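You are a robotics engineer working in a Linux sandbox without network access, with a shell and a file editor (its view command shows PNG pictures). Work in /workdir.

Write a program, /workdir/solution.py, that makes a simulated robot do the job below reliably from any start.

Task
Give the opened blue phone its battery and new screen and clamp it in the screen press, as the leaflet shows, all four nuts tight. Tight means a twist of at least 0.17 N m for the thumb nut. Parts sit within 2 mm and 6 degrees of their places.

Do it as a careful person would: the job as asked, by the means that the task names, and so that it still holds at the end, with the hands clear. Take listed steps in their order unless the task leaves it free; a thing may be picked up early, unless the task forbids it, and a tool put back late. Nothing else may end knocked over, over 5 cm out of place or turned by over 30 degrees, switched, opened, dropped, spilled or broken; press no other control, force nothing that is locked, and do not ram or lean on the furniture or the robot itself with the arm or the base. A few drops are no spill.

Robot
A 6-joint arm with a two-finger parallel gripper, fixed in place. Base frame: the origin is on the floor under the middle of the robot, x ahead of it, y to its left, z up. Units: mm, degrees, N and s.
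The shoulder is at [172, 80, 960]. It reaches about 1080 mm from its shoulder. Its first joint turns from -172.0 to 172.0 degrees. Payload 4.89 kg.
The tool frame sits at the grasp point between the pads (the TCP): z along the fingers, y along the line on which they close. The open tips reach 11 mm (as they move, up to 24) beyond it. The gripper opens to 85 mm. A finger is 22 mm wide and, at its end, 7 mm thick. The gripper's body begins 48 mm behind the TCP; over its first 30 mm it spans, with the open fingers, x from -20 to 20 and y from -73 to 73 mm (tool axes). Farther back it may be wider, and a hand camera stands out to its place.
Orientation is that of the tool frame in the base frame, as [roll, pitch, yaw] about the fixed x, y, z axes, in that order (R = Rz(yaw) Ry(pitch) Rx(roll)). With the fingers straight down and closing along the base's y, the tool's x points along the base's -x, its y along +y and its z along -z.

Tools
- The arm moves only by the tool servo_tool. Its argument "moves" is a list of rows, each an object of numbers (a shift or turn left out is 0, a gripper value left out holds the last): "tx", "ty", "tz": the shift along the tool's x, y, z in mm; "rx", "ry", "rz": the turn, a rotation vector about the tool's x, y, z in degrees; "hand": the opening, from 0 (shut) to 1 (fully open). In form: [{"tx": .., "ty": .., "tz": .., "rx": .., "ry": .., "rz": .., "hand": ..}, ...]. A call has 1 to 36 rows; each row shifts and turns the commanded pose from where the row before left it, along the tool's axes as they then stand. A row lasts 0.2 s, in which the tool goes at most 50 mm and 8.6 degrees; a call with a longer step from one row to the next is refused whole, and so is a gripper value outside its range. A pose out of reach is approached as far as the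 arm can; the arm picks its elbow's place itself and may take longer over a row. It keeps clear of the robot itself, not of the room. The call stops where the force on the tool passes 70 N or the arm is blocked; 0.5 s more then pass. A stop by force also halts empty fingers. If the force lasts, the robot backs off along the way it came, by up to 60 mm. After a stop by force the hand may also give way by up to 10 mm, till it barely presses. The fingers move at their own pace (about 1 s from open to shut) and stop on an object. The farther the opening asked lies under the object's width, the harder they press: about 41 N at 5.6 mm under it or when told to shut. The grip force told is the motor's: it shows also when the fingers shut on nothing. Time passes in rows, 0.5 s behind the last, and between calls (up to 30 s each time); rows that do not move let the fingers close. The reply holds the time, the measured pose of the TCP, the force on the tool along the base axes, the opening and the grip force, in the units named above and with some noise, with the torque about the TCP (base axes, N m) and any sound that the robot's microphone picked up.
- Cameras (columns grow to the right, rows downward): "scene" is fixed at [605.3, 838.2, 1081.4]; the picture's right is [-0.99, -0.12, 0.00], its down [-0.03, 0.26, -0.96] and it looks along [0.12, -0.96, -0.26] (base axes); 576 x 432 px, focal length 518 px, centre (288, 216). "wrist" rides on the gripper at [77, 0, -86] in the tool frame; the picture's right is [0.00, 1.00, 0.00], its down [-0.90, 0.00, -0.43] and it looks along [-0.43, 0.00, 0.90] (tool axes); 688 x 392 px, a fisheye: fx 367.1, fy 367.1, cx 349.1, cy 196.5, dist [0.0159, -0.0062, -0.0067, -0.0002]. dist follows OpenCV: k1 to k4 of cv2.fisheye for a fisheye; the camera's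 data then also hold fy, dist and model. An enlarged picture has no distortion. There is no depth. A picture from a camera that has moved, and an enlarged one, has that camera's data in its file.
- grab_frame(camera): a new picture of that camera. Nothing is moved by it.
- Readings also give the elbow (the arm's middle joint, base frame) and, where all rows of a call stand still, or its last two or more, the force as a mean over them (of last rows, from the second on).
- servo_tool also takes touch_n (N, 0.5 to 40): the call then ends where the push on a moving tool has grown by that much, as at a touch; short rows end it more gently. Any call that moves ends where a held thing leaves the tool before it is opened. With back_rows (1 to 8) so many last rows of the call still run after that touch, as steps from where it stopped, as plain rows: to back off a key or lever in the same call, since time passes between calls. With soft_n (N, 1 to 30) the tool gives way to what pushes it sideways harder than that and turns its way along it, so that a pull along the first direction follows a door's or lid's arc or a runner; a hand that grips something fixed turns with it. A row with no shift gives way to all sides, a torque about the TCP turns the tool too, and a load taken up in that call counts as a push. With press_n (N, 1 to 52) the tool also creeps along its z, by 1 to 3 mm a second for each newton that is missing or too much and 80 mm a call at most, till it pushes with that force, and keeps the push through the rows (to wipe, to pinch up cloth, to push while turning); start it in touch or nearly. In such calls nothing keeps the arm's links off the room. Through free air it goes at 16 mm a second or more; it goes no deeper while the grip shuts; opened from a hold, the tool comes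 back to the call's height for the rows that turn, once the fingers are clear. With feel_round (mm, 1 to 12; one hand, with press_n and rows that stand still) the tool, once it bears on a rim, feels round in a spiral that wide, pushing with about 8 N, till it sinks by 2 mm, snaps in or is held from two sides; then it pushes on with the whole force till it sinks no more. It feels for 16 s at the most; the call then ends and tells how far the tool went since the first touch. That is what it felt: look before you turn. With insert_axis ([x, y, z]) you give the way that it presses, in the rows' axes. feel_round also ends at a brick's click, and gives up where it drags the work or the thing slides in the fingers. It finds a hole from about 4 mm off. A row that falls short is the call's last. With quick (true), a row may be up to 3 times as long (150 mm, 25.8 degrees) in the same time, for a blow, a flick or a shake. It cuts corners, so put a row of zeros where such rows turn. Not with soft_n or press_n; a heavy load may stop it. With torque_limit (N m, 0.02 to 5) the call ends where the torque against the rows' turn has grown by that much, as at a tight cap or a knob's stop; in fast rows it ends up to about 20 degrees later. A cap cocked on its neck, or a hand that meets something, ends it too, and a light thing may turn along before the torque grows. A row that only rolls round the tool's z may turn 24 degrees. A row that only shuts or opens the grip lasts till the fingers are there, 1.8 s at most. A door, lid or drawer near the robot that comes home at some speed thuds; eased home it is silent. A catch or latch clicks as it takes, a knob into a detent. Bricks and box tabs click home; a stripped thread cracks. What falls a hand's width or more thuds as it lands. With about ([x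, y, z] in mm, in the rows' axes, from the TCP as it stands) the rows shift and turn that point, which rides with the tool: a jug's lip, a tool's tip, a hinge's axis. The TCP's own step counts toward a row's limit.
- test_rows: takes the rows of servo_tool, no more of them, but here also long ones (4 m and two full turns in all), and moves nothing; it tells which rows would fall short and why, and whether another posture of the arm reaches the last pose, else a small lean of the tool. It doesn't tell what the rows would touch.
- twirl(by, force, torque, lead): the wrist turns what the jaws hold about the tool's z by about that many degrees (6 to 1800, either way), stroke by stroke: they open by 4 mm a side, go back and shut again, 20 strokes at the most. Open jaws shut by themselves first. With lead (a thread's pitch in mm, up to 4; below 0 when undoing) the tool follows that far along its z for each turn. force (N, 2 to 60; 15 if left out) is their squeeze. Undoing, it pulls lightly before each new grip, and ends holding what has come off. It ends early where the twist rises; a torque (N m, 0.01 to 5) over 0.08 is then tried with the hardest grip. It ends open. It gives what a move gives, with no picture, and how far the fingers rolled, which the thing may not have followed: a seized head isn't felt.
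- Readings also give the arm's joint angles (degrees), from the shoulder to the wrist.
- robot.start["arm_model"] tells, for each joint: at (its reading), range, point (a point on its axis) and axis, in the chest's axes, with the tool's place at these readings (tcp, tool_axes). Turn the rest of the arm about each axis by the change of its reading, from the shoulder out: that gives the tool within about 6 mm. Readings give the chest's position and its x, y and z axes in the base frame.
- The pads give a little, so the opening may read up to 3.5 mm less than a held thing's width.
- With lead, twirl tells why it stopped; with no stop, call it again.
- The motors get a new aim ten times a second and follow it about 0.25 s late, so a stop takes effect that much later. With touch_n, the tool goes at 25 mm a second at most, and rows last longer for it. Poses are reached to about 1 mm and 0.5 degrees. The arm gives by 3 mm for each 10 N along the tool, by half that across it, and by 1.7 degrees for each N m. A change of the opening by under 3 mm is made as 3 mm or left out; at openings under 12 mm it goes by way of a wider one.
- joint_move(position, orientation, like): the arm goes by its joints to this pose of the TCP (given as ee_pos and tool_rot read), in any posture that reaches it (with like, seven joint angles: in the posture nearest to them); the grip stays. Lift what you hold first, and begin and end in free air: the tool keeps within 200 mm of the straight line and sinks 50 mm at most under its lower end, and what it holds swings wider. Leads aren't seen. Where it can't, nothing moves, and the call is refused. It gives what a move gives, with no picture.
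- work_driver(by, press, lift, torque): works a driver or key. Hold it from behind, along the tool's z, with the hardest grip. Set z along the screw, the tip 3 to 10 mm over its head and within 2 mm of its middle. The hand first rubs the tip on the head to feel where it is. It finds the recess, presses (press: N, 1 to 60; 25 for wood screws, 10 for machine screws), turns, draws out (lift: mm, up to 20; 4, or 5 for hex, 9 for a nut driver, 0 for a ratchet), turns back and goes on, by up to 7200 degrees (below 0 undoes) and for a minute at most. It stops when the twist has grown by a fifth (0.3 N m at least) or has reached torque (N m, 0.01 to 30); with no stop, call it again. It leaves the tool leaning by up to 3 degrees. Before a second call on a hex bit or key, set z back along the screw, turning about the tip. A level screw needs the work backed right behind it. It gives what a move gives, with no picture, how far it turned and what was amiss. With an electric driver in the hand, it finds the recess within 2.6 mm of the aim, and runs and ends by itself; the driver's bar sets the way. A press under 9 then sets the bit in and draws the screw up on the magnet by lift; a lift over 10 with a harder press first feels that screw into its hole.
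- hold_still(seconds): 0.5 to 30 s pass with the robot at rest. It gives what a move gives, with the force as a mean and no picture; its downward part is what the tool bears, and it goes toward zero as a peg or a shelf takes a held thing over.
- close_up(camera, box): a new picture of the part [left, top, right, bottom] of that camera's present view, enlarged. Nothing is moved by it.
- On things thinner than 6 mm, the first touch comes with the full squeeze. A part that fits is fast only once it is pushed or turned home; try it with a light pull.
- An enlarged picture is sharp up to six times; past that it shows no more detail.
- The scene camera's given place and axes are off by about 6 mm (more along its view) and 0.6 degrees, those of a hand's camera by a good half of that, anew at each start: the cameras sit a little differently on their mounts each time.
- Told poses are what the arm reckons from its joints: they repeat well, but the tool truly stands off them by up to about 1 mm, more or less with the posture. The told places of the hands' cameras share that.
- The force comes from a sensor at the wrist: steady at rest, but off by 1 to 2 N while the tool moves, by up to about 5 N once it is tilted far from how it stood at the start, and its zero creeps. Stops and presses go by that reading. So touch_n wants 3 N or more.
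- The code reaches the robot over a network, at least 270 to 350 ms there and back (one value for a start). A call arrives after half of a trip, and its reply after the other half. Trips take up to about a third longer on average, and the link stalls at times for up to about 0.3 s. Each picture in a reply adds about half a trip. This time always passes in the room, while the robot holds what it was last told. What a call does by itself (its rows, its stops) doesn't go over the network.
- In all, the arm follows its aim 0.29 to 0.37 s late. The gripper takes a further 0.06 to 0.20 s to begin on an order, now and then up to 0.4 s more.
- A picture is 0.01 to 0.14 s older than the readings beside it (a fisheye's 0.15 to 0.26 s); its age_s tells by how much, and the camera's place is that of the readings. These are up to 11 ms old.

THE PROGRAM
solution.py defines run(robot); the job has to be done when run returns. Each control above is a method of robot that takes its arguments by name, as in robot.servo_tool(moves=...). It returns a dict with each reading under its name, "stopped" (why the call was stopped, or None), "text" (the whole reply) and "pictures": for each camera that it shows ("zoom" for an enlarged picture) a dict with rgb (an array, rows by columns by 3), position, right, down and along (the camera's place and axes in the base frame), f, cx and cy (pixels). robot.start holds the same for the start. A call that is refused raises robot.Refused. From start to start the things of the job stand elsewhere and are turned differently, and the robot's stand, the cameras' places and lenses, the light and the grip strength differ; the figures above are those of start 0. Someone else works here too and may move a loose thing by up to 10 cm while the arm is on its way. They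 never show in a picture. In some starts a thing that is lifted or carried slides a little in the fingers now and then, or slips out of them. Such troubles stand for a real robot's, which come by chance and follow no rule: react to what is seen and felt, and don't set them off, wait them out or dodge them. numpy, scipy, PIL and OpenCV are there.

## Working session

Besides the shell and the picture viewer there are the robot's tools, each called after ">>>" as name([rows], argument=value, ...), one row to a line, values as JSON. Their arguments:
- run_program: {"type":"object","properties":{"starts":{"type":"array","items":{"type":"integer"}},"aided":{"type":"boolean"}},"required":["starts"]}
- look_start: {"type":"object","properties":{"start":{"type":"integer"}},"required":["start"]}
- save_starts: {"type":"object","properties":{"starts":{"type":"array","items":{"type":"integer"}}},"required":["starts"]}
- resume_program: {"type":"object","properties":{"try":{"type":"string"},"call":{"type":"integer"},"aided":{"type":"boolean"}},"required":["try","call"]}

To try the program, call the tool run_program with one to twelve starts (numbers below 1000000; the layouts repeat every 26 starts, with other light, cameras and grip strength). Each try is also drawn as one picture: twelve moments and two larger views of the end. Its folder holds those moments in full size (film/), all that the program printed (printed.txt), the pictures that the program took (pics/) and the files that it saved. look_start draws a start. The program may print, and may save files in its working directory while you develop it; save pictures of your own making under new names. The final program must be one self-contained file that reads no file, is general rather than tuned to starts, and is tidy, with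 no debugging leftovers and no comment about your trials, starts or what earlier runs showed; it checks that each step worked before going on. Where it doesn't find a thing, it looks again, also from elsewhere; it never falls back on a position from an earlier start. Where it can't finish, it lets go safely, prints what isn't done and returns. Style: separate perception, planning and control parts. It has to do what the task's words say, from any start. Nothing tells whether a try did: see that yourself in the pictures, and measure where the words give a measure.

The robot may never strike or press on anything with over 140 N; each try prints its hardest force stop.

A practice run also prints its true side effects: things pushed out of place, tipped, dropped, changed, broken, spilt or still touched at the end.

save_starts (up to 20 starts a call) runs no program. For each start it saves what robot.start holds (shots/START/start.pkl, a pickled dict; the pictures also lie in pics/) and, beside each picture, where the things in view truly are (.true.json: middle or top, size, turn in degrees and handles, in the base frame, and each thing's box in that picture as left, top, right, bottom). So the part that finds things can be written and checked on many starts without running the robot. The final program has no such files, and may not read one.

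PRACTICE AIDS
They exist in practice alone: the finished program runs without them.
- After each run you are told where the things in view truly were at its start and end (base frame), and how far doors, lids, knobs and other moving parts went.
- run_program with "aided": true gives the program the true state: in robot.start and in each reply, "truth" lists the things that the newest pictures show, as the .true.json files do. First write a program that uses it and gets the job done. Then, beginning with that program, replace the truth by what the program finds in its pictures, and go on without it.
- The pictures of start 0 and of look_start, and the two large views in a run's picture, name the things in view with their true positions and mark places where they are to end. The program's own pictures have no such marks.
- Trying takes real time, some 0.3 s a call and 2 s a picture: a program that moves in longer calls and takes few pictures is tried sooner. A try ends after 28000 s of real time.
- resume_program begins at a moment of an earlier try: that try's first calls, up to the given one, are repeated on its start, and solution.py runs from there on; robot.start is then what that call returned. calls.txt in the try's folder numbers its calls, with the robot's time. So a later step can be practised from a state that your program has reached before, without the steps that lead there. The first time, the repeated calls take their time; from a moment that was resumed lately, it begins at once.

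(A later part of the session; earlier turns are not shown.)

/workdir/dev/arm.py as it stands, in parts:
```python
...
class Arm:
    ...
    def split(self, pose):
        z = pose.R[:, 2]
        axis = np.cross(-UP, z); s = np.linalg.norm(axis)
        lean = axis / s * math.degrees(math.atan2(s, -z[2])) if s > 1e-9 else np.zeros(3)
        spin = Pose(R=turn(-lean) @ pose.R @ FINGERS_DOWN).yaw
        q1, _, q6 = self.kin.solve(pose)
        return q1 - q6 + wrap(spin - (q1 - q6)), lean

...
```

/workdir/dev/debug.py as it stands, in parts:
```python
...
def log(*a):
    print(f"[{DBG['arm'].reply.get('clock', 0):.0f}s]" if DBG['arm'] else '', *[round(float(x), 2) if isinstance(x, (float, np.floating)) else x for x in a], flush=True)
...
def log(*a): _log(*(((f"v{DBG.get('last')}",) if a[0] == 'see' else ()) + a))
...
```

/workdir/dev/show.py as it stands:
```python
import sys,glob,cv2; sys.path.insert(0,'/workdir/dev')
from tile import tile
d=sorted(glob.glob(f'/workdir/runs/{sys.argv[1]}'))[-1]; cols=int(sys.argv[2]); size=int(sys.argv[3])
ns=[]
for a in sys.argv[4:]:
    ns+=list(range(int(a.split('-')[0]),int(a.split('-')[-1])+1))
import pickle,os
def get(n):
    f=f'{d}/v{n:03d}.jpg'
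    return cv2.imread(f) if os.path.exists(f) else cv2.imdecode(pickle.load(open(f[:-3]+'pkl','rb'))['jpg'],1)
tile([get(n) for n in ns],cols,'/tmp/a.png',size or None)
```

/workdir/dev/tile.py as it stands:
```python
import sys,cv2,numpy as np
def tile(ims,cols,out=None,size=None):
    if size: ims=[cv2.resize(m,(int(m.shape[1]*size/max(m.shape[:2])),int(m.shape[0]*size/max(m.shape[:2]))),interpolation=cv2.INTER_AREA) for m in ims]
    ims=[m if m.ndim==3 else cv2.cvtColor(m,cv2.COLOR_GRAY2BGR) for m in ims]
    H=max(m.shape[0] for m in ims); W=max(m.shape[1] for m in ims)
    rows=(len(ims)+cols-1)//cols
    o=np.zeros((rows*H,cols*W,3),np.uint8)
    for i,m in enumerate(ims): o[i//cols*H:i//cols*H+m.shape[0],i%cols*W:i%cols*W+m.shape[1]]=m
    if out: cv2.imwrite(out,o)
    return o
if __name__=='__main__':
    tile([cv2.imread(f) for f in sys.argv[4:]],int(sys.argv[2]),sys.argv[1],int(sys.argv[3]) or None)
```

View /tmp/b.png

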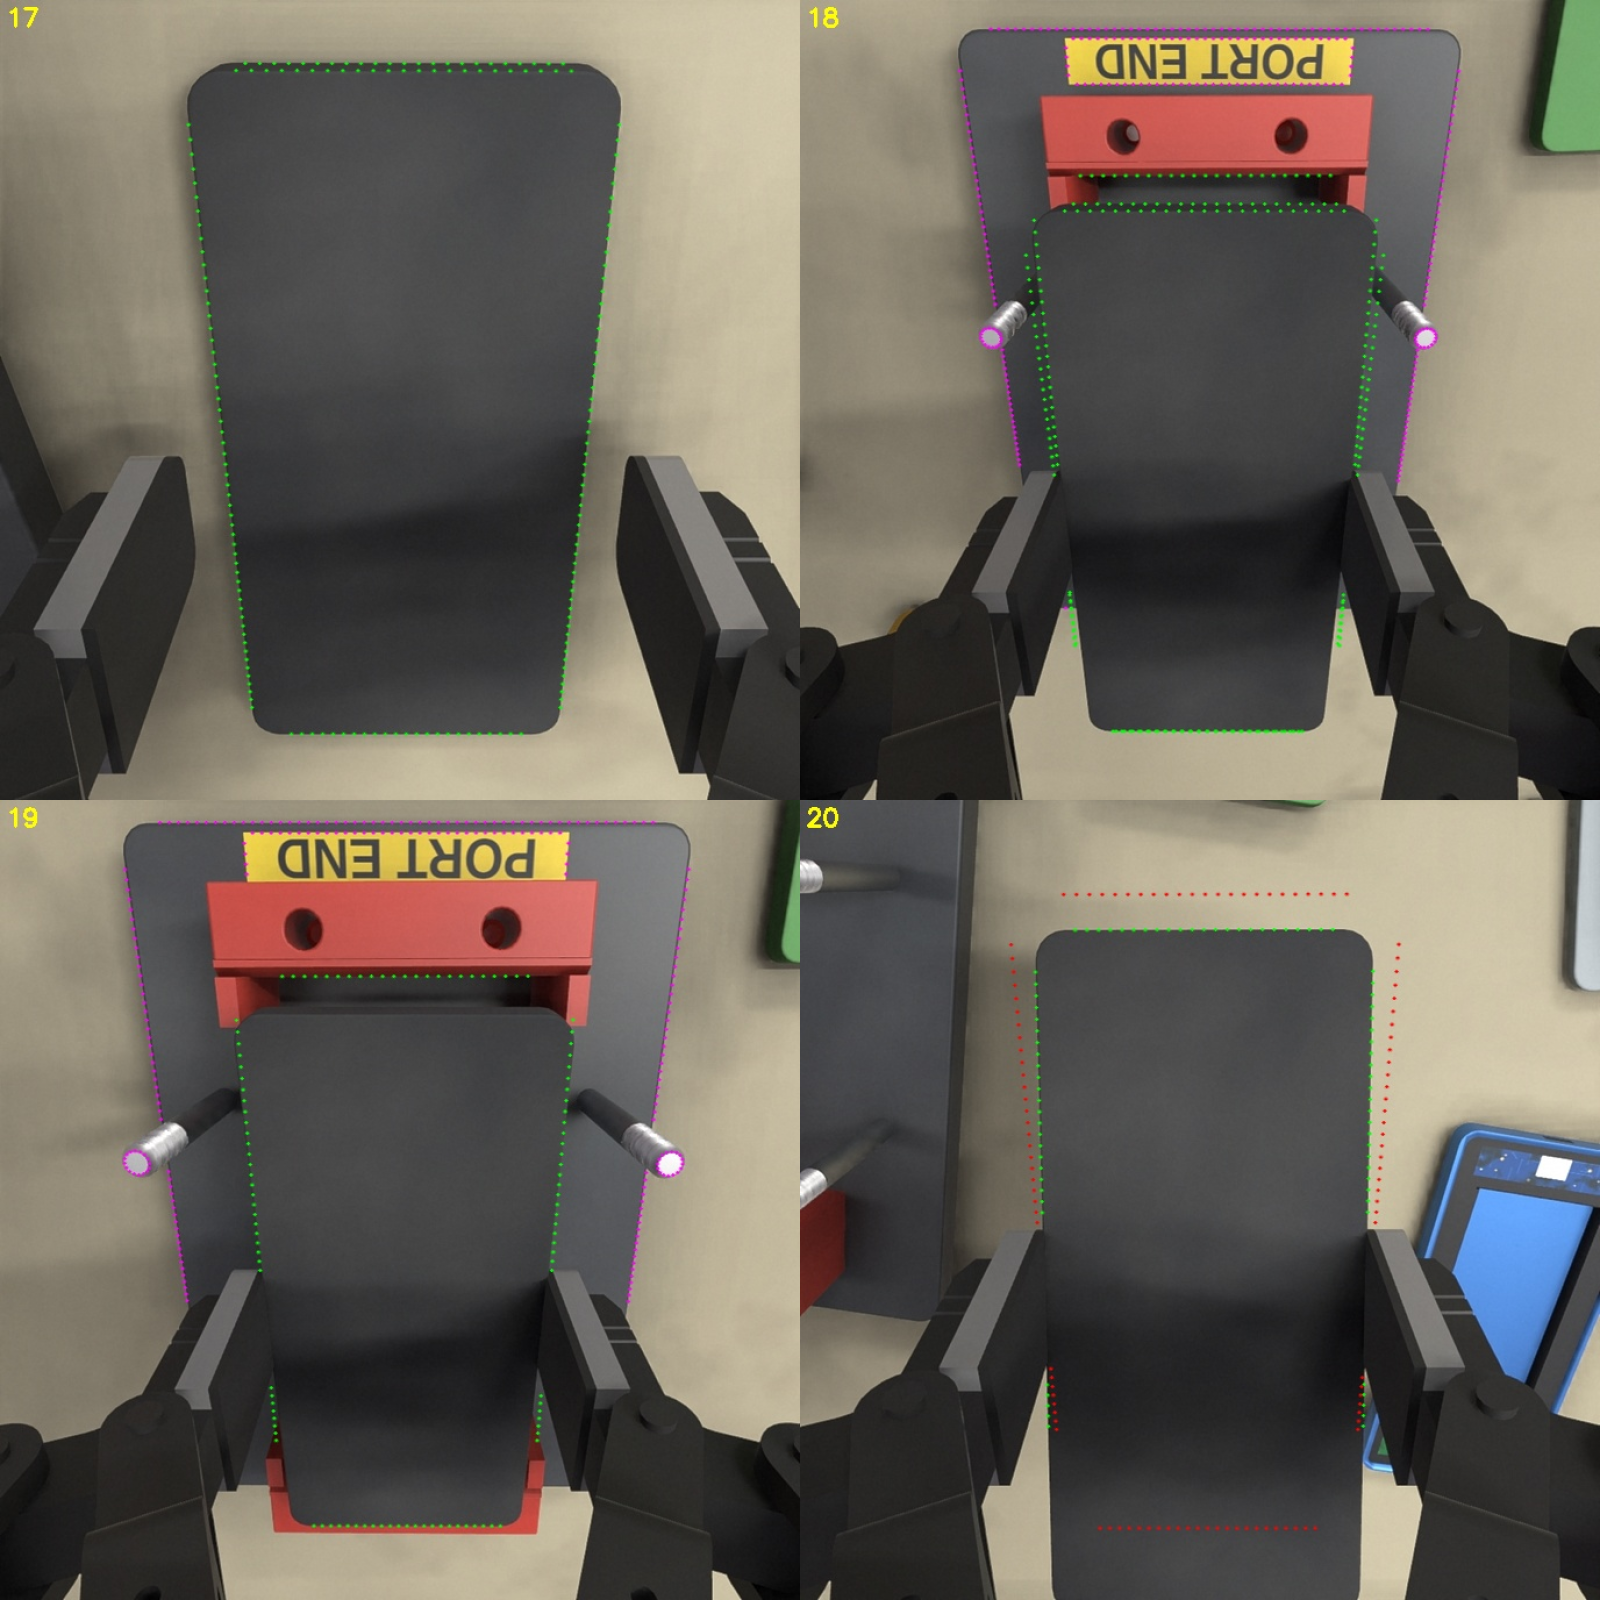

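View /tmp/a.png

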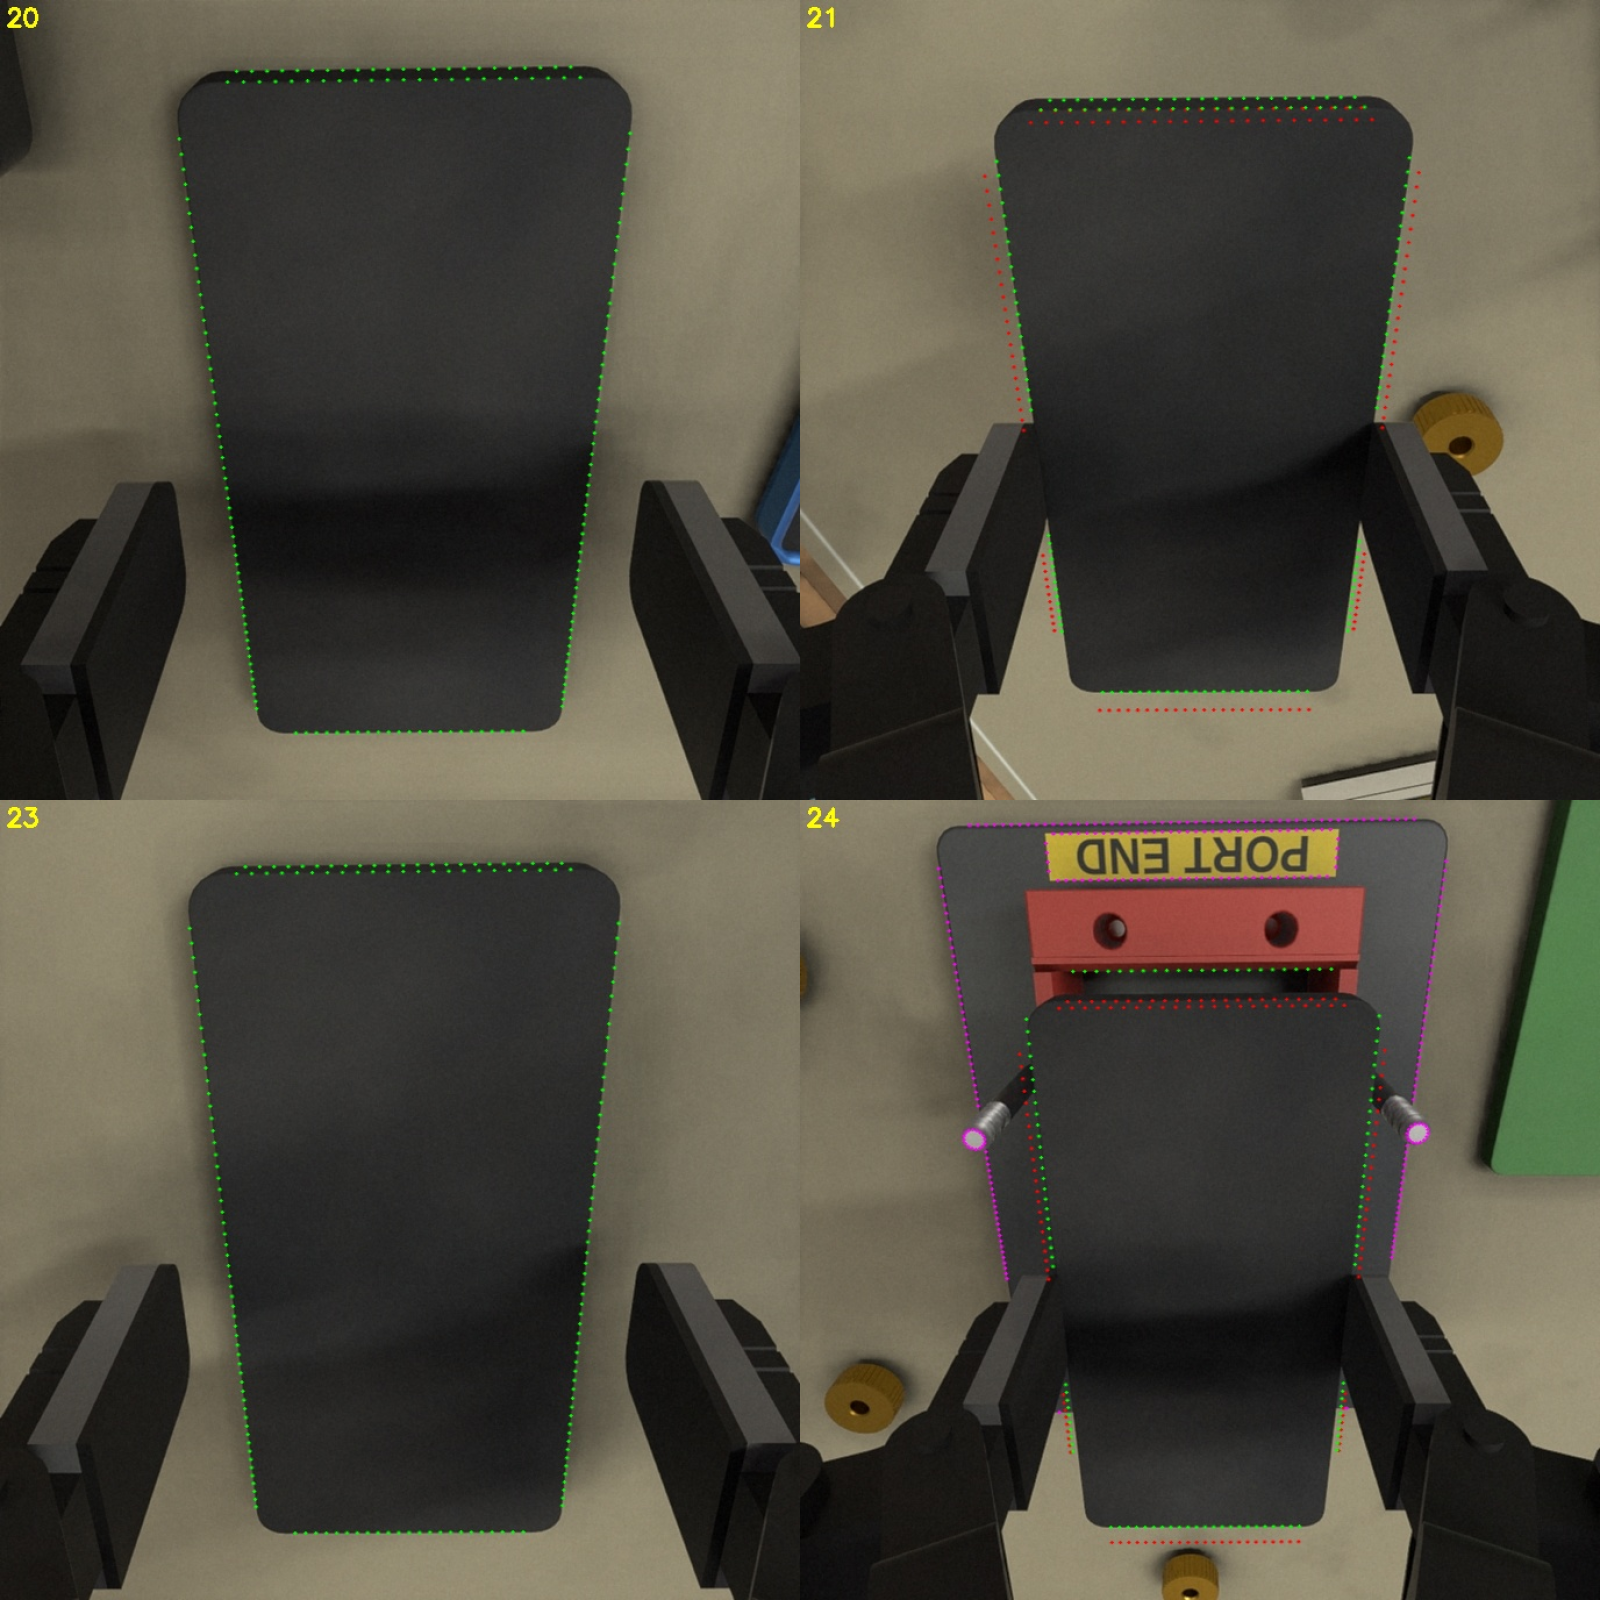

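```bash
cd /workdir && cat > dev/digest.py <<'E'
import sys,glob,re
for d in sorted(glob.glob(f'/workdir/runs/{sys.argv[1]}_start*'),key=lambda d:int(d.split('start')[-1])):
    L=open(d+'/log.txt').read().split('\n'); print('==',d.split('/')[-1])
    pat=re.compile(sys.argv[2]); n=0
    for l in L:
        if pat.search(l):
            print(re.sub(r'<[-\d. ]+r [-\d. ]+yaw [-\d.]+> (?=[\d.]+ <)','',l)[:170]); n+=1
            if n>=int(sys.argv[3] if len(sys.argv)>3 else 30): break
E
python - <<'E'
import glob,re
for d in sorted(glob.glob('/workdir/runs/018_start*'),key=lambda d:int(d.split('start')[-1])):
    L=[l for l in open(d+'/log.txt').read().split('\n') if '  ! ' not in l]; print('==',d.split('/')[-1]); n=0
    for i,l in enumerate(L):
        if 'gripped' in l:
            s=[x for x in L[i+1:i+3] if ' see ' in x and 'base' not in x]
            if s and ('pad' in s[0] or len(s)>1 or float(s[0].split('> ')[1].split()[0])<.62):
                print(l.split(' [')[0],re.search('see (.*?) <',s[0])[1],' || '.join(x.split('> ')[1] for x in s)); n+=1
                if n>4: break
E
```

```text
== 018_start2
[106s] gripped 69.9 17.7 end stop 0.95 <-0.33 -0.01 -0.02 r 0.0 -0.3 yaw -0.01> || 0.81 <-0.59 0.30 -0.03 r 0.0 0.0 yaw 0.12>
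[173s] gripped 56.8 13.1 thick pad 0.59 <0.19 -0.12 -0.04 r -0.3 -0.0 yaw 0.08> || 0.66 <-0.08 -6.60 -1.18 r 5.6 0.0 yaw -0.02>
[346s] gripped 56.8 12.8 top pad 0.73 <-0.43 -0.20 -0.12 r -0.1 0.0 yaw 0.07>
== 018_start6
[143s] gripped 56.5 17.0 thick pad 0.57 <-0.01 -0.07 -0.01 r 0.3 0.0 yaw 0.01> || 0.77 <0.16 -2.16 -3.54 r -1.5 0.0 yaw -0.03>
[198s] gripped 56.5 16.4 thick pad 0.59 <-0.02 -0.10 0.01 r 0.3 -0.0 yaw 0.01> || 0.79 <0.16 -1.07 -3.05 r -1.9 -0.0 yaw -0.01>
[410s] gripped 56.5 15.7 top pad 0.71 <0.56 0.24 -0.12 r 0.2 -0.0 yaw 0.05>
[544s] gripped 16.0 26.7 clamp bar 0.96 <-0.03 -0.18 0.02 r 0.0 -0.0 yaw -0.17> || 0.85 <-0.26 0.56 -0.06 r 0.0 0.0 yaw 0.01>
[720s] gripped 16.0 22.4 clamp bar 0.94 <-0.02 -0.01 -0.03 r 0.0 0.0 yaw -0.01> || 0.81 <0.25 -0.58 -0.03 r 0.0 0.0 yaw -0.11>
== 018_start7
[144s] gripped 56.1 21.3 thick pad 0.57 <-0.00 -0.33 -0.02 r -0.3 0.0 yaw -0.02> || 0.7 <-0.07 -4.94 -2.13 r 5.1 0.0 yaw 0.02>
[193s] gripped 56.1 21.0 thick pad 0.56 <-0.01 -0.27 -0.03 r -0.5 -0.0 yaw 0.02> || 0.72 <-0.02 -3.95 -2.34 r 4.4 -0.0 yaw -0.02>
[243s] gripped 56.1 21.4 thick pad 0.56 <-0.07 -0.60 -0.00 r -0.3 0.0 yaw 0.00> || 0.71 <0.02 -4.29 -2.11 r 4.4 0.0 yaw 0.01>
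[294s] gripped 56.1 21.5 thick pad 0.56 <-0.00 -0.06 -0.01 r -0.1 0.0 yaw 0.00> || 0.68 <-0.02 -5.08 -2.33 r 5.7 0.0 yaw -0.01>
[327s] gripped 56.1 20.4 thick pad 0.55 <-0.00 0.27 -0.02 r -0.4 0.0 yaw -0.01> || 0.73 <-0.03 -4.15 -2.05 r 4.8 0.0 yaw -0.03>
== 018_start8
== 018_start9
[108s] gripped 16.0 25.5 end stop 0.86 <0.01 0.22 -0.09 r -0.4 0.0 yaw 0.01> || 0.92 <-0.06 0.35 -0.02 r 0.0 0.0 yaw -0.10>
[170s] gripped 56.4 15.4 thick pad 0.61 <0.58 0.06 -0.13 r -0.2 -0.1 yaw 0.09> || 0.68 <-0.06 0.52 -2.45 r 1.7 -0.0 yaw 0.01>
[333s] gripped 56.4 15.9 top pad 0.53 <-0.13 -0.08 -0.03 r 0.3 -0.0 yaw 0.03> || 0.67 <0.06 6.66 -0.79 r -4.8 -0.0 yaw 0.11>
[382s] gripped 56.4 16.1 top pad 0.7 <-0.79 0.32 -0.24 r -0.2 0.1 yaw 0.07>
[419s] gripped 58.0 25.5 press plate 0.81 <0.05 0.05 -0.15 r -0.2 -0.0 yaw -0.05> || 0.85 <-0.77 -0.35 -0.11 r 0.0 0.0 yaw 0.02>
== 018_start11
[117s] gripped 70.0 21.2 end stop 0.96 <0.00 -0.02 -0.06 r -0.0 0.0 yaw -0.09> || 0.89 <0.70 -0.23 -0.08 r 0.0 0.0 yaw -0.29>
[188s] gripped 56.8 14.4 thick pad 0.2 <-0.01 0.51 -0.00 r -0.0 0.0 yaw -0.03> || 0.84 <-0.21 0.17 -5.00 r 0.9 0.0 yaw -0.04>
[213s] gripped 56.8 14.2 thick pad 0.25 <0.05 0.18 -0.00 r 0.1 -0.0 yaw 0.01> || 0.71 <-0.05 -4.31 -3.40 r 2.8 0.0 yaw -0.07>
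[281s] gripped 56.8 13.6 thick pad 0.59 <0.60 -1.36 -0.27 r -0.6 -0.1 yaw 0.13> || 0.7 <0.02 -5.26 -1.09 r 2.9 -0.1 yaw -0.07>
== 018_start13
[144s] gripped 56.8 9.3 thick pad 0.68 <0.33 -0.19 -0.09 r -0.4 -0.0 yaw 0.01>
[287s] gripped 54.3 18.0 new screen 0.4 <0.10 -0.10 -0.01 r -0.1 -0.1 yaw -0.29> || 0.4 <0.14 -0.02 0.20 r -0.0 -0.1 yaw -0.26>
[330s] gripped 56.8 10.8 top pad 0.74 <0.38 -0.08 -0.10 r -0.1 -0.0 yaw -0.03>
[368s] gripped 58.1 18.5 press plate 0.77 <0.10 -0.83 0.12 r -0.4 -0.1 yaw -0.29> || 0.9 <0.22 -0.55 -0.00 r 0.0 0.0 yaw -0.17>
[727s] gripped 23.1 18.5 thumb nut 0.75 <-0.09 -0.04 -0.01 r 0.0 -0.0 yaw -0.00> || 0.77 <0.14 0.25 0.00 r 0.0 0.0 yaw 0.00>
== 018_start14
[151s] gripped 56.7 10.6 thick pad 0.75 <-0.59 -0.07 -0.19 r 0.1 0.0 yaw 0.11>
[301s] gripped 56.7 11.0 top pad 0.76 <0.52 0.16 -0.22 r -0.1 -0.1 yaw 0.09>
[470s] gripped 16.1 17.9 clamp bar 0.95 <-0.06 -0.03 -0.01 r 0.1 0.0 yaw -0.05> || 0.91 <0.08 -0.95 0.00 r 0.0 0.0 yaw 0.05>
[814s] gripped 23.9 16.1 thumb nut 0.74 <0.05 -0.01 0.01 r 0.0 -0.1 yaw -0.00> || 0.77 <0.55 0.10 0.01 r 0.0 0.0 yaw -0.00>
[954s] gripped 23.9 16.0 thumb nut 0.71 <-0.07 -0.17 0.06 r -0.2 -0.0 yaw 0.00> || 0.76 <-0.03 -0.13 -0.00 r 0.0 0.0 yaw -0.00>
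== 018_start15
[116s] gripped 70.0 25.8 end stop 0.92 <0.12 -0.00 -0.12 r 0.0 -0.7 yaw -0.03> || 0.92 <0.11 -0.55 -0.05 r 0.0 0.0 yaw -0.03>
[184s] gripped 56.4 20.5 thick pad 0.58 <0.05 0.14 -0.03 r -0.4 0.0 yaw -0.06> || 0.68 <-0.14 -4.26 -2.39 r 5.1 0.0 yaw -0.07>
[259s] gripped 56.0 21.0 thick pad 0.59 <0.07 -0.16 -0.03 r -0.2 0.0 yaw -0.08> || 0.73 <-0.14 -4.46 -2.30 r 5.2 0.1 yaw -0.15>
[344s] gripped 56.0 20.2 thick pad 0.57 <0.05 -0.02 -0.04 r -0.4 0.0 yaw -0.10> || 0.72 <-0.13 -4.66 -2.46 r 5.3 0.0 yaw -0.09>
[401s] gripped 56.4 20.1 thick pad 0.58 <0.00 -0.06 -0.03 r -0.3 -0.0 yaw -0.06> || 0.69 <-0.13 -4.49 -2.16 r 5.0 -0.0 yaw -0.07>
== 018_start17
[174s] gripped 56.6 16.2 thick pad 0.63 <0.26 0.11 -0.12 r -0.1 0.0 yaw 0.01> || 0.71 <-0.23 -5.74 -3.63 r 0.0 0.0 yaw -0.45>
[434s] gripped 56.6 19.2 top pad 0.65 <0.38 -0.01 -0.19 r -0.5 -0.1 yaw 0.12> || 0.71 <-0.11 -6.05 -0.91 r 4.5 -0.0 yaw -0.05>
== 018_start18
[68s] gripped 16.0 21.1 end stop 0.88 <-0.23 0.35 -0.04 r -0.1 0.0 yaw -0.14> || 0.82 <0.12 -0.34 -0.04 r 0.0 0.0 yaw -0.35>
[150s] gripped 16.0 19.6 end stop 0.86 <-0.29 -0.03 -0.06 r -0.0 0.0 yaw -0.23> || 0.83 <0.67 0.17 -0.05 r 0.0 0.0 yaw -0.77>
[222s] gripped 56.8 15.2 thick pad 0.51 <0.20 -0.52 -0.05 r -0.5 -0.0 yaw 0.03> || 0.63 <-0.20 -5.08 -2.06 r 4.7 0.0 yaw -0.18>
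[269s] gripped 56.8 14.6 thick pad 0.74 <0.72 -0.04 -0.23 r -0.1 -0.2 yaw 0.07>
[429s] gripped 56.4 15.0 top pad 0.64 <0.45 -0.22 -0.22 r -0.2 0.0 yaw -0.02> || 0.68 <-0.18 -5.26 -1.41 r 4.5 0.1 yaw -0.17>
== 018_start22
[109s] gripped 15.9 21.1 end stop 0.93 <-0.24 0.07 -0.01 r 0.2 0.0 yaw 0.20> || 0.88 <0.83 0.05 -0.04 r 0.0 0.0 yaw 0.53>
[182s] gripped 69.9 19.5 end stop 0.96 <0.08 -0.07 -0.05 r -0.0 0.2 yaw 0.16> || 0.81 <-0.47 0.49 -0.04 r 0.0 0.0 yaw 0.15>
[252s] gripped 56.8 14.7 thick pad 0.68 <-0.64 0.01 -0.17 r 0.1 0.0 yaw -0.02> || 0.98 <0.54 -0.03 0.27 r 0.0 0.0 yaw -0.26>
[277s] gripped 56.8 15.3 thick pad 0.6 <-0.11 -0.30 -0.01 r -0.4 0.0 yaw -0.02> || 0.67 <-0.07 -4.76 -1.92 r 4.6 -0.0 yaw -0.05>
[457s] gripped 56.3 15.4 top pad 0.72 <0.38 -0.03 -0.13 r -0.2 0.0 yaw 0.07>
```

```bash
cd /workdir && python dev/digest.py 018 'TROUBLE|caught|hook' 7 | cut -c1-140
```

```text
== 018_start2
[376s] TROUBLE the press plate is no longer under the hand
[486s] TROUBLE the part slipped out of the fingers
[511s] TROUBLE the clamp bar is not where it was
[537s] TROUBLE the clamp bar is not where it was
[563s] TROUBLE the clamp bar is not where it was
[589s] TROUBLE the clamp bar is not where it was
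[614s] TROUBLE the clamp bar is not where it was
== 018_start6
[166s] caught <-0.75 -0.39 -5.58 r 0.1 -0.2 yaw -0.04> [ 1.2 -0.3 -0.2]
[169s] caught <-0.88 0.31 -4.09 r 0.1 -0.6 yaw 0.06> [0.5 1.  9.3]
[171s] TROUBLE the thick pad does not go home
[369s] TROUBLE the top pad is no longer under the hand
[486s] plan hook <1001.12 -255.93 771.32 r 18.9 163.0 yaw 166.80> (-13.199861106715105, array([  0., -16.,   0.])) <962.35 -201.55 751.84 r 
[601s] plan hook <1038.87 -402.20 768.15 r 158.0 -20.0 yaw -14.43> (165.57431618550564, array([ 0., 48., -0.])) <989.90 -439.72 751.85 r 0.0
[654s] plan hook <972.37 -406.32 771.21 r 171.0 -24.8 yaw -16.50> (163.50294761615226, array([ 0., 24., -0.])) <926.78 -455.45 751.80 r 0.0 
== 018_start7
[160s] caught <0.63 0.11 -13.09 r 0.1 -0.5 yaw 0.12> [-0.1 -0.9  0.9]
[164s] caught <2.37 0.44 -12.63 r 0.0 0.1 yaw 0.12> [ 1.3 -0.4  1.6]
[165s] TROUBLE the thick pad does not go home
[211s] caught <0.33 -0.34 -13.18 r 0.2 -0.0 yaw 0.19> [0.7 0.  1.8]
[214s] caught <2.12 0.35 -12.33 r 0.2 0.6 yaw -0.21> [-0.2  0.3  2.2]
[216s] TROUBLE the thick pad does not go home
[260s] caught <0.69 -0.80 -13.44 r -0.1 0.0 yaw -0.40> [0.1 0.5 3. ]
== 018_start8
[137s] TROUBLE the fingers met something beside the thick pad
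[173s] TROUBLE the fingers met something beside the thick pad
[209s] TROUBLE the fingers met something beside the thick pad
[244s] TROUBLE the fingers met something beside the thick pad
[280s] TROUBLE the fingers met something beside the thick pad
[316s] TROUBLE the fingers met something beside the thick pad
[351s] TROUBLE the fingers met something beside the thick pad
== 018_start9
[347s] caught <0.35 0.37 -6.59 r 0.0 0.0 yaw 0.12> [ 0.4 -0.4  1.3]
[350s] caught <0.47 -0.23 -6.47 r 0.0 0.2 yaw -0.28> [0.6 0.3 1.1]
[351s] TROUBLE the top pad does not go home
[1290s] TROUBLE the fingers met something beside a nut
[1319s] TROUBLE the fingers met something beside a nut
[1348s] TROUBLE the fingers met something beside a nut
[1376s] TROUBLE the fingers met something beside a nut
== 018_start11
[219s] TROUBLE the part slipped out of the fingers
[244s] TROUBLE the thick pad is not where it was
[293s] caught <1.80 -0.22 -13.16 r -0.2 0.0 yaw 0.19> [1.1 0.4 1.1]
[296s] caught <-0.42 0.30 -14.77 r -0.1 -0.4 yaw -0.31> [1.1 0.5 0.2]
[298s] TROUBLE the thick pad does not go home
[308s] TROUBLE something lies where the thick pad was to be set down
[317s] TROUBLE the part slipped out of the fingers
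== 018_start13
[444s] caught <0.08 -0.31 -2.86 r -0.0 -0.1 yaw -0.18> [-0.4 -0.3  0.6]
== 018_start14
[396s] plan hook <1045.65 -349.49 769.23 r 164.6 -17.1 yaw -11.85> (168.14706708556943, array([ 0., 40., -0.])) <1006.02 -401.41 751.43 r 0.
[518s] caught <0.04 0.35 -3.24 r -0.3 -0.1 yaw -0.06> [ 0.8 -0.4  0.2]
[522s] caught <-0.06 -0.35 -3.24 r 0.1 0.0 yaw -0.16> [-2.   0.8  9.6]
[523s] TROUBLE the clamp bar does not go home
[1290s] TROUBLE the fingers met something beside a nut
[1320s] TROUBLE the fingers met something beside a nut
[1350s] TROUBLE the fingers met something beside a nut
== 018_start15
[200s] caught <0.96 0.37 -12.64 r 0.0 -0.2 yaw 0.07> [0.  0.4 2.1]
[203s] caught <1.58 -0.31 -12.58 r 0.0 0.0 yaw -0.03> [-0.4  0.1  1.2]
[204s] TROUBLE the thick pad does not go home
[221s] TROUBLE the thick pad is not where it was
[283s] caught <0.85 -0.11 -12.33 r -0.2 -0.3 yaw -0.12> [-0.4  0.3  2.2]
[286s] caught <1.62 0.42 -12.17 r 0.0 0.3 yaw -0.22> [-0.2  0.2  0.5]
[288s] TROUBLE the thick pad does not go home
== 018_start17
[97s] TROUBLE the end stop is no longer under the hand
[269s] TROUBLE the flat battery has slid too far in the fingers
[306s] TROUBLE the flat battery has slid too far in the fingers
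[826s] caught <0.23 -0.06 -2.93 r 0.1 -0.4 yaw 0.02> [ 0.5  0.2 -0.4]
[1134s] TROUBLE the fingers met something beside a nut
[1234s] TROUBLE the fingers met something beside a nut
[1262s] TROUBLE the fingers met something beside a nut
== 018_start18
[236s] caught <1.10 -0.41 -13.53 r -0.2 -0.0 yaw -0.15> [-0.7  0.2  0.5]
[239s] caught <0.29 -0.03 -13.50 r -0.2 -0.0 yaw 0.15> [-0.6  0.5  1. ]
[240s] TROUBLE the thick pad does not go home
[575s] caught <-0.41 0.24 -3.39 r -0.0 -0.1 yaw -0.07> [0.  0.4 1.7]
== 018_start22
[63s] TROUBLE the end stop is no longer under the hand
[480s] TROUBLE the press plate is not where it was
```

```bash
cd /workdir && python dev/digest.py 018 'calibrated' 1 | grep -v ==; head -30 runs/018_start8/log.txt | cut -c1-200;  python dev/show.py 018_start8 3 520 1-6; python - <<'E'
import pickle
for s in (8,7,2):
    d=pickle.load(open(f'/workdir/runs/018_start{s}/v001.pkl','rb')); print(s,d['mount'][0], d['f'])
E
```

```text
[29s] calibrated <782.46 -90.06 756.38 r 0.0 0.0 yaw -89.31> 0.9 [ 80.48  -0.79 -94.35]
[30s] calibrated <851.07 -138.27 755.79 r 0.0 0.0 yaw 89.50> 0.88 [ 81.18  -1.17 -91.78]
[32s] calibrated <551.71 -548.34 755.41 r -0.0 -0.0 yaw -135.65> 0.86 [ 77.65   1.42 -89.66]
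[30s] calibrated <876.01 -162.41 744.51 r -0.0 -0.0 yaw -94.91> 0.73 [ 82.5    0.59 -73.84]
[30s] calibrated <853.73 -94.37 756.52 r 0.0 0.0 yaw 3.35> 0.89 [ 79.26  -0.05 -82.13]
[31s] calibrated <838.04 -201.20 756.62 r -0.0 -0.0 yaw -90.45> 0.87 [ 76.09  -0.42 -87.31]
[33s] calibrated <808.59 -215.89 756.04 r 0.0 0.0 yaw 66.23> 0.85 [ 77.68   1.89 -89.78]
[33s] calibrated <824.07 -151.09 755.44 r 0.0 0.0 yaw -89.94> 0.89 [ 75.49  -0.17 -84.79]
[30s] calibrated <857.32 -194.74 756.54 r 0.0 0.0 yaw -88.09> 0.9 [ 76.5    2.79 -90.11]
[29s] calibrated <839.95 103.60 756.28 r 0.0 0.0 yaw 91.72> 0.86 [ 77.64  -0.39 -88.63]
[31s] calibrated <900.00 -111.75 756.97 r 0.0 0.0 yaw -89.32> 0.87 [ 75.19  -2.58 -86.1 ]
[32s] calibrated <829.93 -104.92 756.99 r 0.0 0.0 yaw -89.46> 0.89 [ 78.84  -1.88 -88.24]
[30s] calibrated <876.01 -162.41 744.51 r -0.0 -0.0 yaw -94.91> 0.73 [ 82.5    0.59 -73.84]
[37s] stock thumb nut [797.0, -496.0, 748.0] -173.0 10
[54s] v6 see end stop <695.74 -257.92 760.45 r 0.0 0.0 yaw 56.52> 0.9 <-0.02 -0.24 -0.06 r 0.0 0.0 yaw -0.48>
[54s] plan fit end stop (-89.99999999999999, array([0., 0., 0.])) [0.   0.   8.19] 8 0
[60s] v7 see end stop <695.66 -258.02 760.41 r 0.0 0.0 yaw 56.44> 0.91 <-0.12 0.01 -0.04 r 0.0 0.0 yaw -0.08>
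[66s] gripped 16.0 18.3 [ 0.2  0.4 -0.9]
[70s] v8 see end stop <806.61 -156.43 836.99 r 0.4 0.0 yaw -4.80> 0.89 <0.00 -0.37 -0.02 r -0.0 -0.0 yaw -0.04>
[70s] v8 see press base <875.94 -162.44 744.54 r -0.0 -0.0 yaw -94.87> 0.85 <0.04 -0.06 0.03 r 0.0 0.0 yaw 0.04>
[74s] v9 see end stop <806.31 -156.01 792.29 r 0.4 0.0 yaw -4.82> 0.87 <-0.00 0.02 0.00 r -0.0 -0.0 yaw -0.06>
[74s] v9 see press base <876.05 -162.55 744.60 r -0.0 -0.0 yaw -94.79> 0.79 <0.10 0.11 0.06 r 0.0 0.0 yaw 0.09>
[78s] down <0.03 0.73 0.31 r -0.1 0.0 yaw 0.02> [-0.6 -0.4  3.3]
[84s] v10 see press base <876.30 -162.70 744.77 r -0.0 -0.0 yaw -94.83> 0.81 <0.13 0.27 0.17 r 0.0 0.0 yaw -0.05>
[84s] v10 see end stop <807.33 -156.72 774.57 r 0.1 -0.1 yaw -4.90> 0.93 <0.37 0.14 -0.20 r 0.1 -0.1 yaw -0.06>
[84s] placed end stop <0.37 0.14 -0.20 r 0.1 -0.1 yaw -0.06> 0.93
[84s] v10 see end stop <807.34 -156.63 774.77 r 0.0 0.0 yaw -4.90> 0.93 <0.37 0.24 0.00 r 0.0 0.0 yaw -0.07>
[90s] v11 see end stop <717.63 -384.31 760.41 r 0.0 0.0 yaw 163.50> 0.81 <-0.31 -0.01 -0.10 r 0.0 0.0 yaw -0.50>
[90s] plan fit end stop (89.99999999999999, array([0., 0., 0.])) [0.   0.   8.19] 8 0
[97s] v12 see end stop <717.71 -384.66 760.40 r 0.0 0.0 yaw 163.44> 0.91 <-0.18 0.31 -0.01 r 0.0 0.0 yaw -0.06>
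[103s] gripped 16.0 18.2 [0.1 0.3 0.1]
[107s] v13 see end stop <944.85 -167.80 836.93 r -0.1 -0.7 yaw 174.92> 0.89 <0.00 -0.26 -0.08 r -0.0 -0.0 yaw -0.06>
[107s] v13 see press base <876.05 -162.30 744.50 r -0.0 -0.0 yaw -94.93> 0.84 <-0.37 -0.28 -0.27 r 0.0 0.0 yaw -0.09>
[111s] v14 see end stop <945.39 -168.74 791.49 r 0.5 -0.3 yaw 174.90> 0.91 <0.01 -0.02 -0.03 r -0.1 -0.0 yaw -0.04>
[111s] v14 see press base <875.74 -162.68 744.50 r -0.0 -0.0 yaw -94.94> 0.83 <0.41 -0.28 -0.00 r 0.0 0.0 yaw -0.01>
[116s] down <-0.17 0.26 0.01 r -0.1 0.0 yaw -0.24> [-1.2  0.6  3.2]
[122s] v15 see press base <876.07 -162.48 744.56 r -0.0 -0.0 yaw -94.94> 0.79 <-0.23 0.31 0.06 r 0.0 0.0 yaw -0.00>
[122s] v15 see end stop <945.56 -168.62 774.40 r 0.3 -0.1 yaw 175.19> 0.93 <-0.16 0.13 -0.16 r -0.1 -0.2 yaw 0.14>
[122s] placed end stop <-0.16 0.13 -0.16 r -0.1 -0.2 yaw 0.14> 0.93
[122s] v15 see end stop <945.56 -168.55 774.56 r 0.0 0.0 yaw 175.20> 0.93 <-0.16 0.06 0.00 r 0.0 0.0 yaw 0.14>
[128s] v16 see thick pad <966.41 -33.13 738.70 r 0.0 0.0 yaw 101.45> 0.99 <-0.22 -0.37 0.19 r 0.0 0.0 yaw -0.55>
[128s] plan fit thick pad (-89.99999999999999, array([0., 0., 0.])) [ 0.   0.  13.2] 8 0
8 [ 76.5  -0.1 -86.7] 810.0
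7 [ 76.4  -0.3 -86.5] 843.8
2 [ 75.1   0.  -83.9] 794.6
```

View /tmp/a.png

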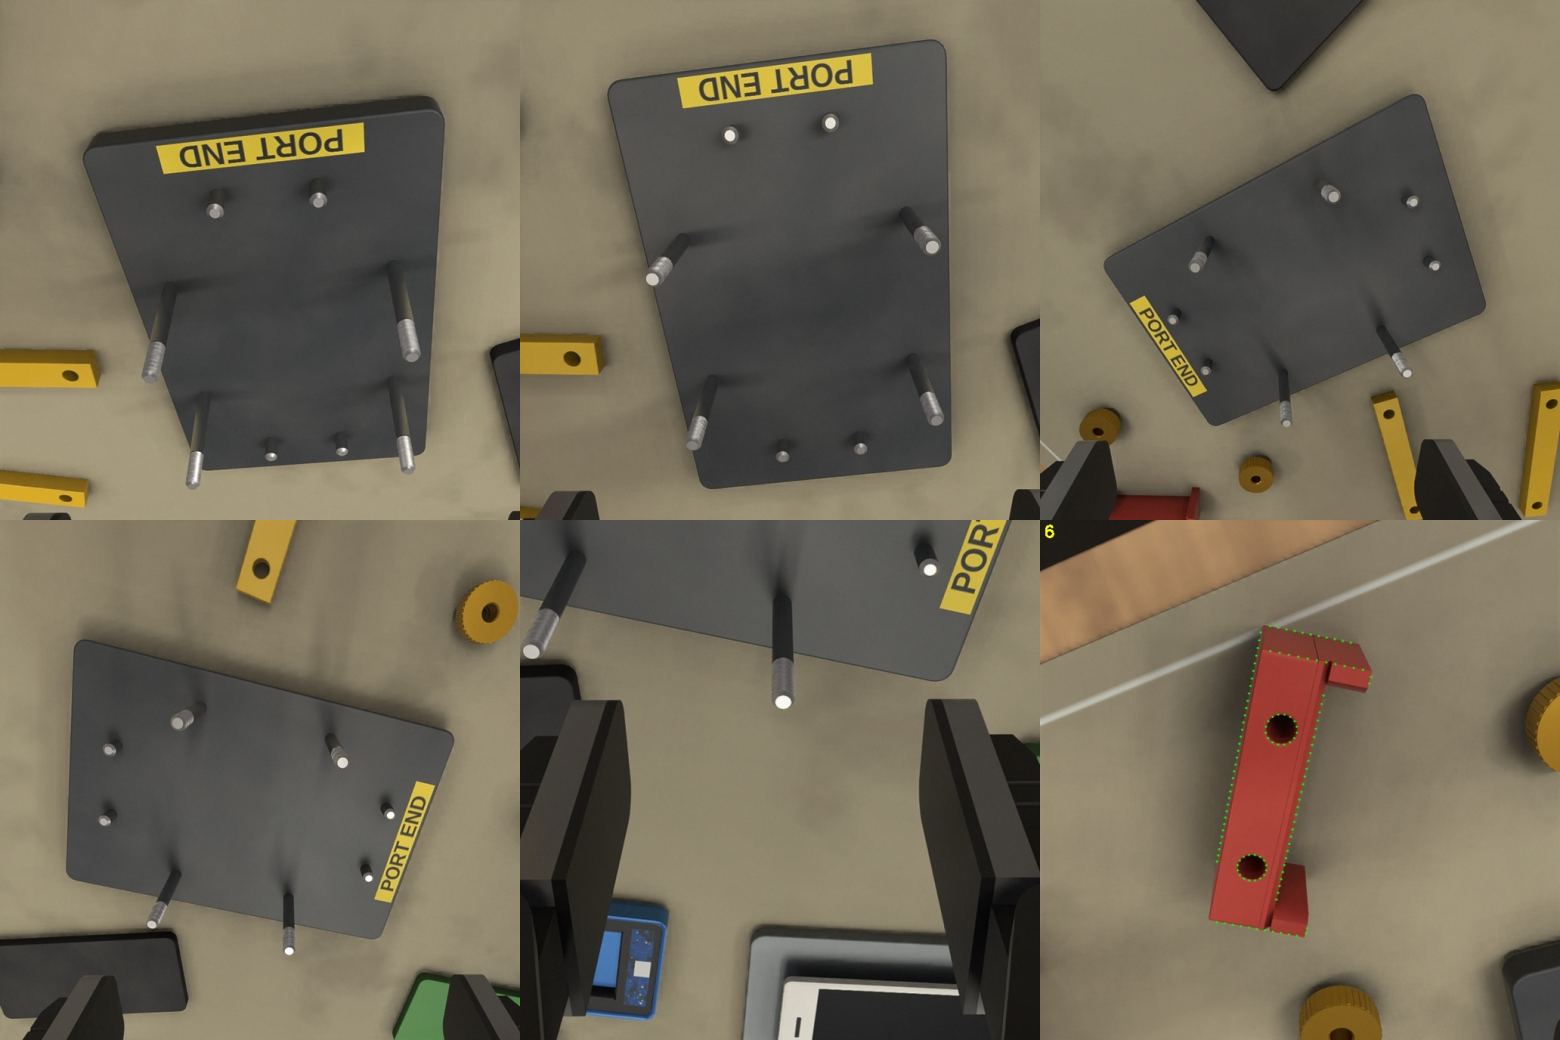

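```bash
cd /workdir && grep -E 'twirl|TROUBLE' runs/018_start14/log.txt | cut -c1-200 | head -16; echo; grep -E 'twirl|TROUBLE' runs/018_start17/log.txt | cut -c1-200 | tail -14;  echo; grep -E 'twirl' runs/018_start6/log.txt | cut -c1-200; for s in 9 14 17 22; do grep -m1 twirl runs/018_start$s/calls.txt | cut -c1-200; done; grep stroke runs/018_start9/log.txt | head -7 | cut -c1-150
```

```text
[523s] TROUBLE the clamp bar does not go home
[1115s] twirl 0.05 the twist at the wrist rose to the torque asked for [-0.03, 0.09, 0.0] clock: 1114.7 {'fingers rolled': 222.0, 'strokes': 4}
[1159s] twirl 0.05 the twist at the wrist rose to the torque asked for [-0.09, 0.1, 0.01] clock: 1158.6 {'fingers rolled': 204.0, 'strokes': 6}
[1195s] twirl 0.05 the twist at the wrist rose to the torque asked for [-0.03, 0.07, 0.0] clock: 1194.9 {'fingers rolled': 215.0, 'strokes': 4}
[1215s] twirl 0.05 the twist at the wrist rose to the torque asked for [-0.02, 0.13, 0.02] clock: 1215.2 {'fingers rolled': 0.0, 'strokes': 2}
[1262s] twirl 0.25 None [-0.07, 0.1, -0.01] clock: 1261.5 {'fingers rolled': 400.0, 'strokes': 5}
[1283s] twirl 0.25 it turns too hard, or the strokes slip, at about 0.19 N m [-0.09, 0.08, 0.01] clock: 1282.8 {'fingers rolled': 8.0, 'strokes': 2}
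[1290s] TROUBLE the fingers met something beside a nut
[1320s] TROUBLE the fingers met something beside a nut
[1350s] TROUBLE the fingers met something beside a nut
[1381s] TROUBLE the fingers met something beside a nut
[1411s] TROUBLE the fingers met something beside a nut
[1441s] TROUBLE the fingers met something beside a nut
[1471s] TROUBLE the fingers met something beside a nut
[1501s] TROUBLE the fingers met something beside a nut

[1109s] twirl 0.05 the twist at the wrist rose to the torque asked for [-0.1, -0.02, 0.03] clock: 1108.6 {'fingers rolled': 0.0, 'strokes': 2}
[1128s] twirl 0.05 the twist at the wrist rose to the torque asked for [0.05, -0.02, 0.0] clock: 1127.5 {'fingers rolled': 19.0, 'strokes': 2}
[1134s] TROUBLE the fingers met something beside a nut
[1174s] twirl 0.05 the twist at the wrist rose to the torque asked for [0.01, -0.01, 0.02] clock: 1173.7 {'fingers rolled': 0.0, 'strokes': 2}
[1192s] twirl 0.05 the twist at the wrist rose to the torque asked for [-0.08, 0.1, 0.02] clock: 1191.7 {'fingers rolled': 0.0, 'strokes': 2}
[1210s] twirl 0.05 the twist at the wrist rose to the torque asked for [-0.01, 0.01, 0.03] clock: 1209.7 {'fingers rolled': 0.0, 'strokes': 2}
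[1228s] twirl 0.05 the twist at the wrist rose to the torque asked for [0.01, 0.01, 0.04] clock: 1227.5 {'fingers rolled': 1.0, 'strokes': 2}
[1234s] TROUBLE the fingers met something beside a nut
[1262s] TROUBLE the fingers met something beside a nut
[1289s] TROUBLE the fingers met something beside a nut
[1317s] TROUBLE the fingers met something beside a nut
[1346s] TROUBLE the fingers met something beside a nut
[1374s] TROUBLE the fingers met something beside a nut
[1401s] TROUBLE the fingers met something beside a nut

[1292s] twirl 0.05 the twist at the wrist rose to the torque asked for [-0.03, -0.07, -0.01] clock: 1292.4 {'fingers rolled': 192.0, 'strokes': 4}
[1318s] twirl 0.05 the twist at the wrist rose to the torque asked for [-0.03, -0.15, -0.01] clock: 1317.7 {'fingers rolled': 133.0, 'strokes': 3}
[1360s] twirl 0.05 the twist at the wrist rose to the torque asked for [0.02, -0.04, -0.03] clock: 1360.1 {'fingers rolled': 193.0, 'strokes': 5}
[1385s] twirl 0.05 the twist at the wrist rose to the torque asked for [0.02, -0.13, 0.0] clock: 1385.3 {'fingers rolled': 133.0, 'strokes': 3}
[1423s] twirl 0.25 the twist at the wrist rose to the torque asked for [0.01, -0.1, -0.01] clock: 1422.6 {'fingers rolled': 232.0, 'strokes': 4}
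[1492s] twirl 0.25 the twist at the wrist rose to the torque asked for [-0.03, -0.17, 0.0] clock: 1492.5 {'fingers rolled': 276.0, 'strokes': 9}
[1535s] twirl 0.25 the twist at the wrist rose to the torque asked for [-0.01, -0.09, 0.0] clock: 1534.6 {'fingers rolled': 332.0, 'strokes': 4}
[1584s] twirl 0.25 None [-0.03, -0.04, 0.0] clock: 1584.5 {'fingers rolled': 400.0, 'strokes': 5}
[1638s] twirl 0.25 None [0.01, -0.07, 0.0] clock: 1637.7 {'fingers rolled': 400.0, 'strokes': 8}
[1662s] twirl 0.25 the twist at the wrist rose to the torque asked for [-0.04, -0.14, 0.0] clock: 1662.1 {'fingers rolled': 42.0, 'strokes': 2}
[1731s] twirl 0.25 None [-0.05, -0.14, -0.01] clock: 1730.8 {'fingers rolled': 400.0, 'strokes': 8}
[1774s] twirl 0.25 None [-0.04, -0.13, -0.01] clock: 1774.0 {'fingers rolled': 400.0, 'strokes': 6}
[1795s] twirl 0.25 the twist at the wrist rose to the torque asked for [0.01, -0.09, 0.0] clock: 1795.2 {'fingers rolled': 13.0, 'strokes': 2}
[1835s] twirl 0.25 None [-0.05, -0.16, -0.02] clock: 1834.9 {'fingers rolled': 400.0, 'strokes': 5}
[1896s] twirl 0.25 None [0.04, -0.08, -0.02] clock: 1895.8 {'fingers rolled': 400.0, 'strokes': 7}
472 1067.5 s twirl
468 1114.7 s twirl
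478 1055.2 s twirl
502 1144.8 s twirl
[570s] stroke 166.72 None [0.  0.4 0.1] 0.04 [-0.17  0.1  -0.04]
[581s] stroke 330.01 None [3.6 1.  2.1] 0.02 [ 0.43  0.1  -0.02]
[593s] stroke 329.98 None [2.9 1.5 0. ] 0.03 [ 0.33 -0.    0.2 ]
[606s] stroke 330.03 None [0.  0.1 3.1] 0.04 [-0.17  0.2  -0.09]
[619s] stroke 330.04 None [0.1 0.3 2.7] 0.05 [-0.07  0.1   0.83]
[630s] stroke 329.97 None [ 0.6 -0.2  3.1] 0.03 [ 0.33 -0.1   0.25]
[639s] stroke 163.25 None [ 0.  -0.4  3.7] 0.01 [-0.37 -0.1   0.9 ]
```

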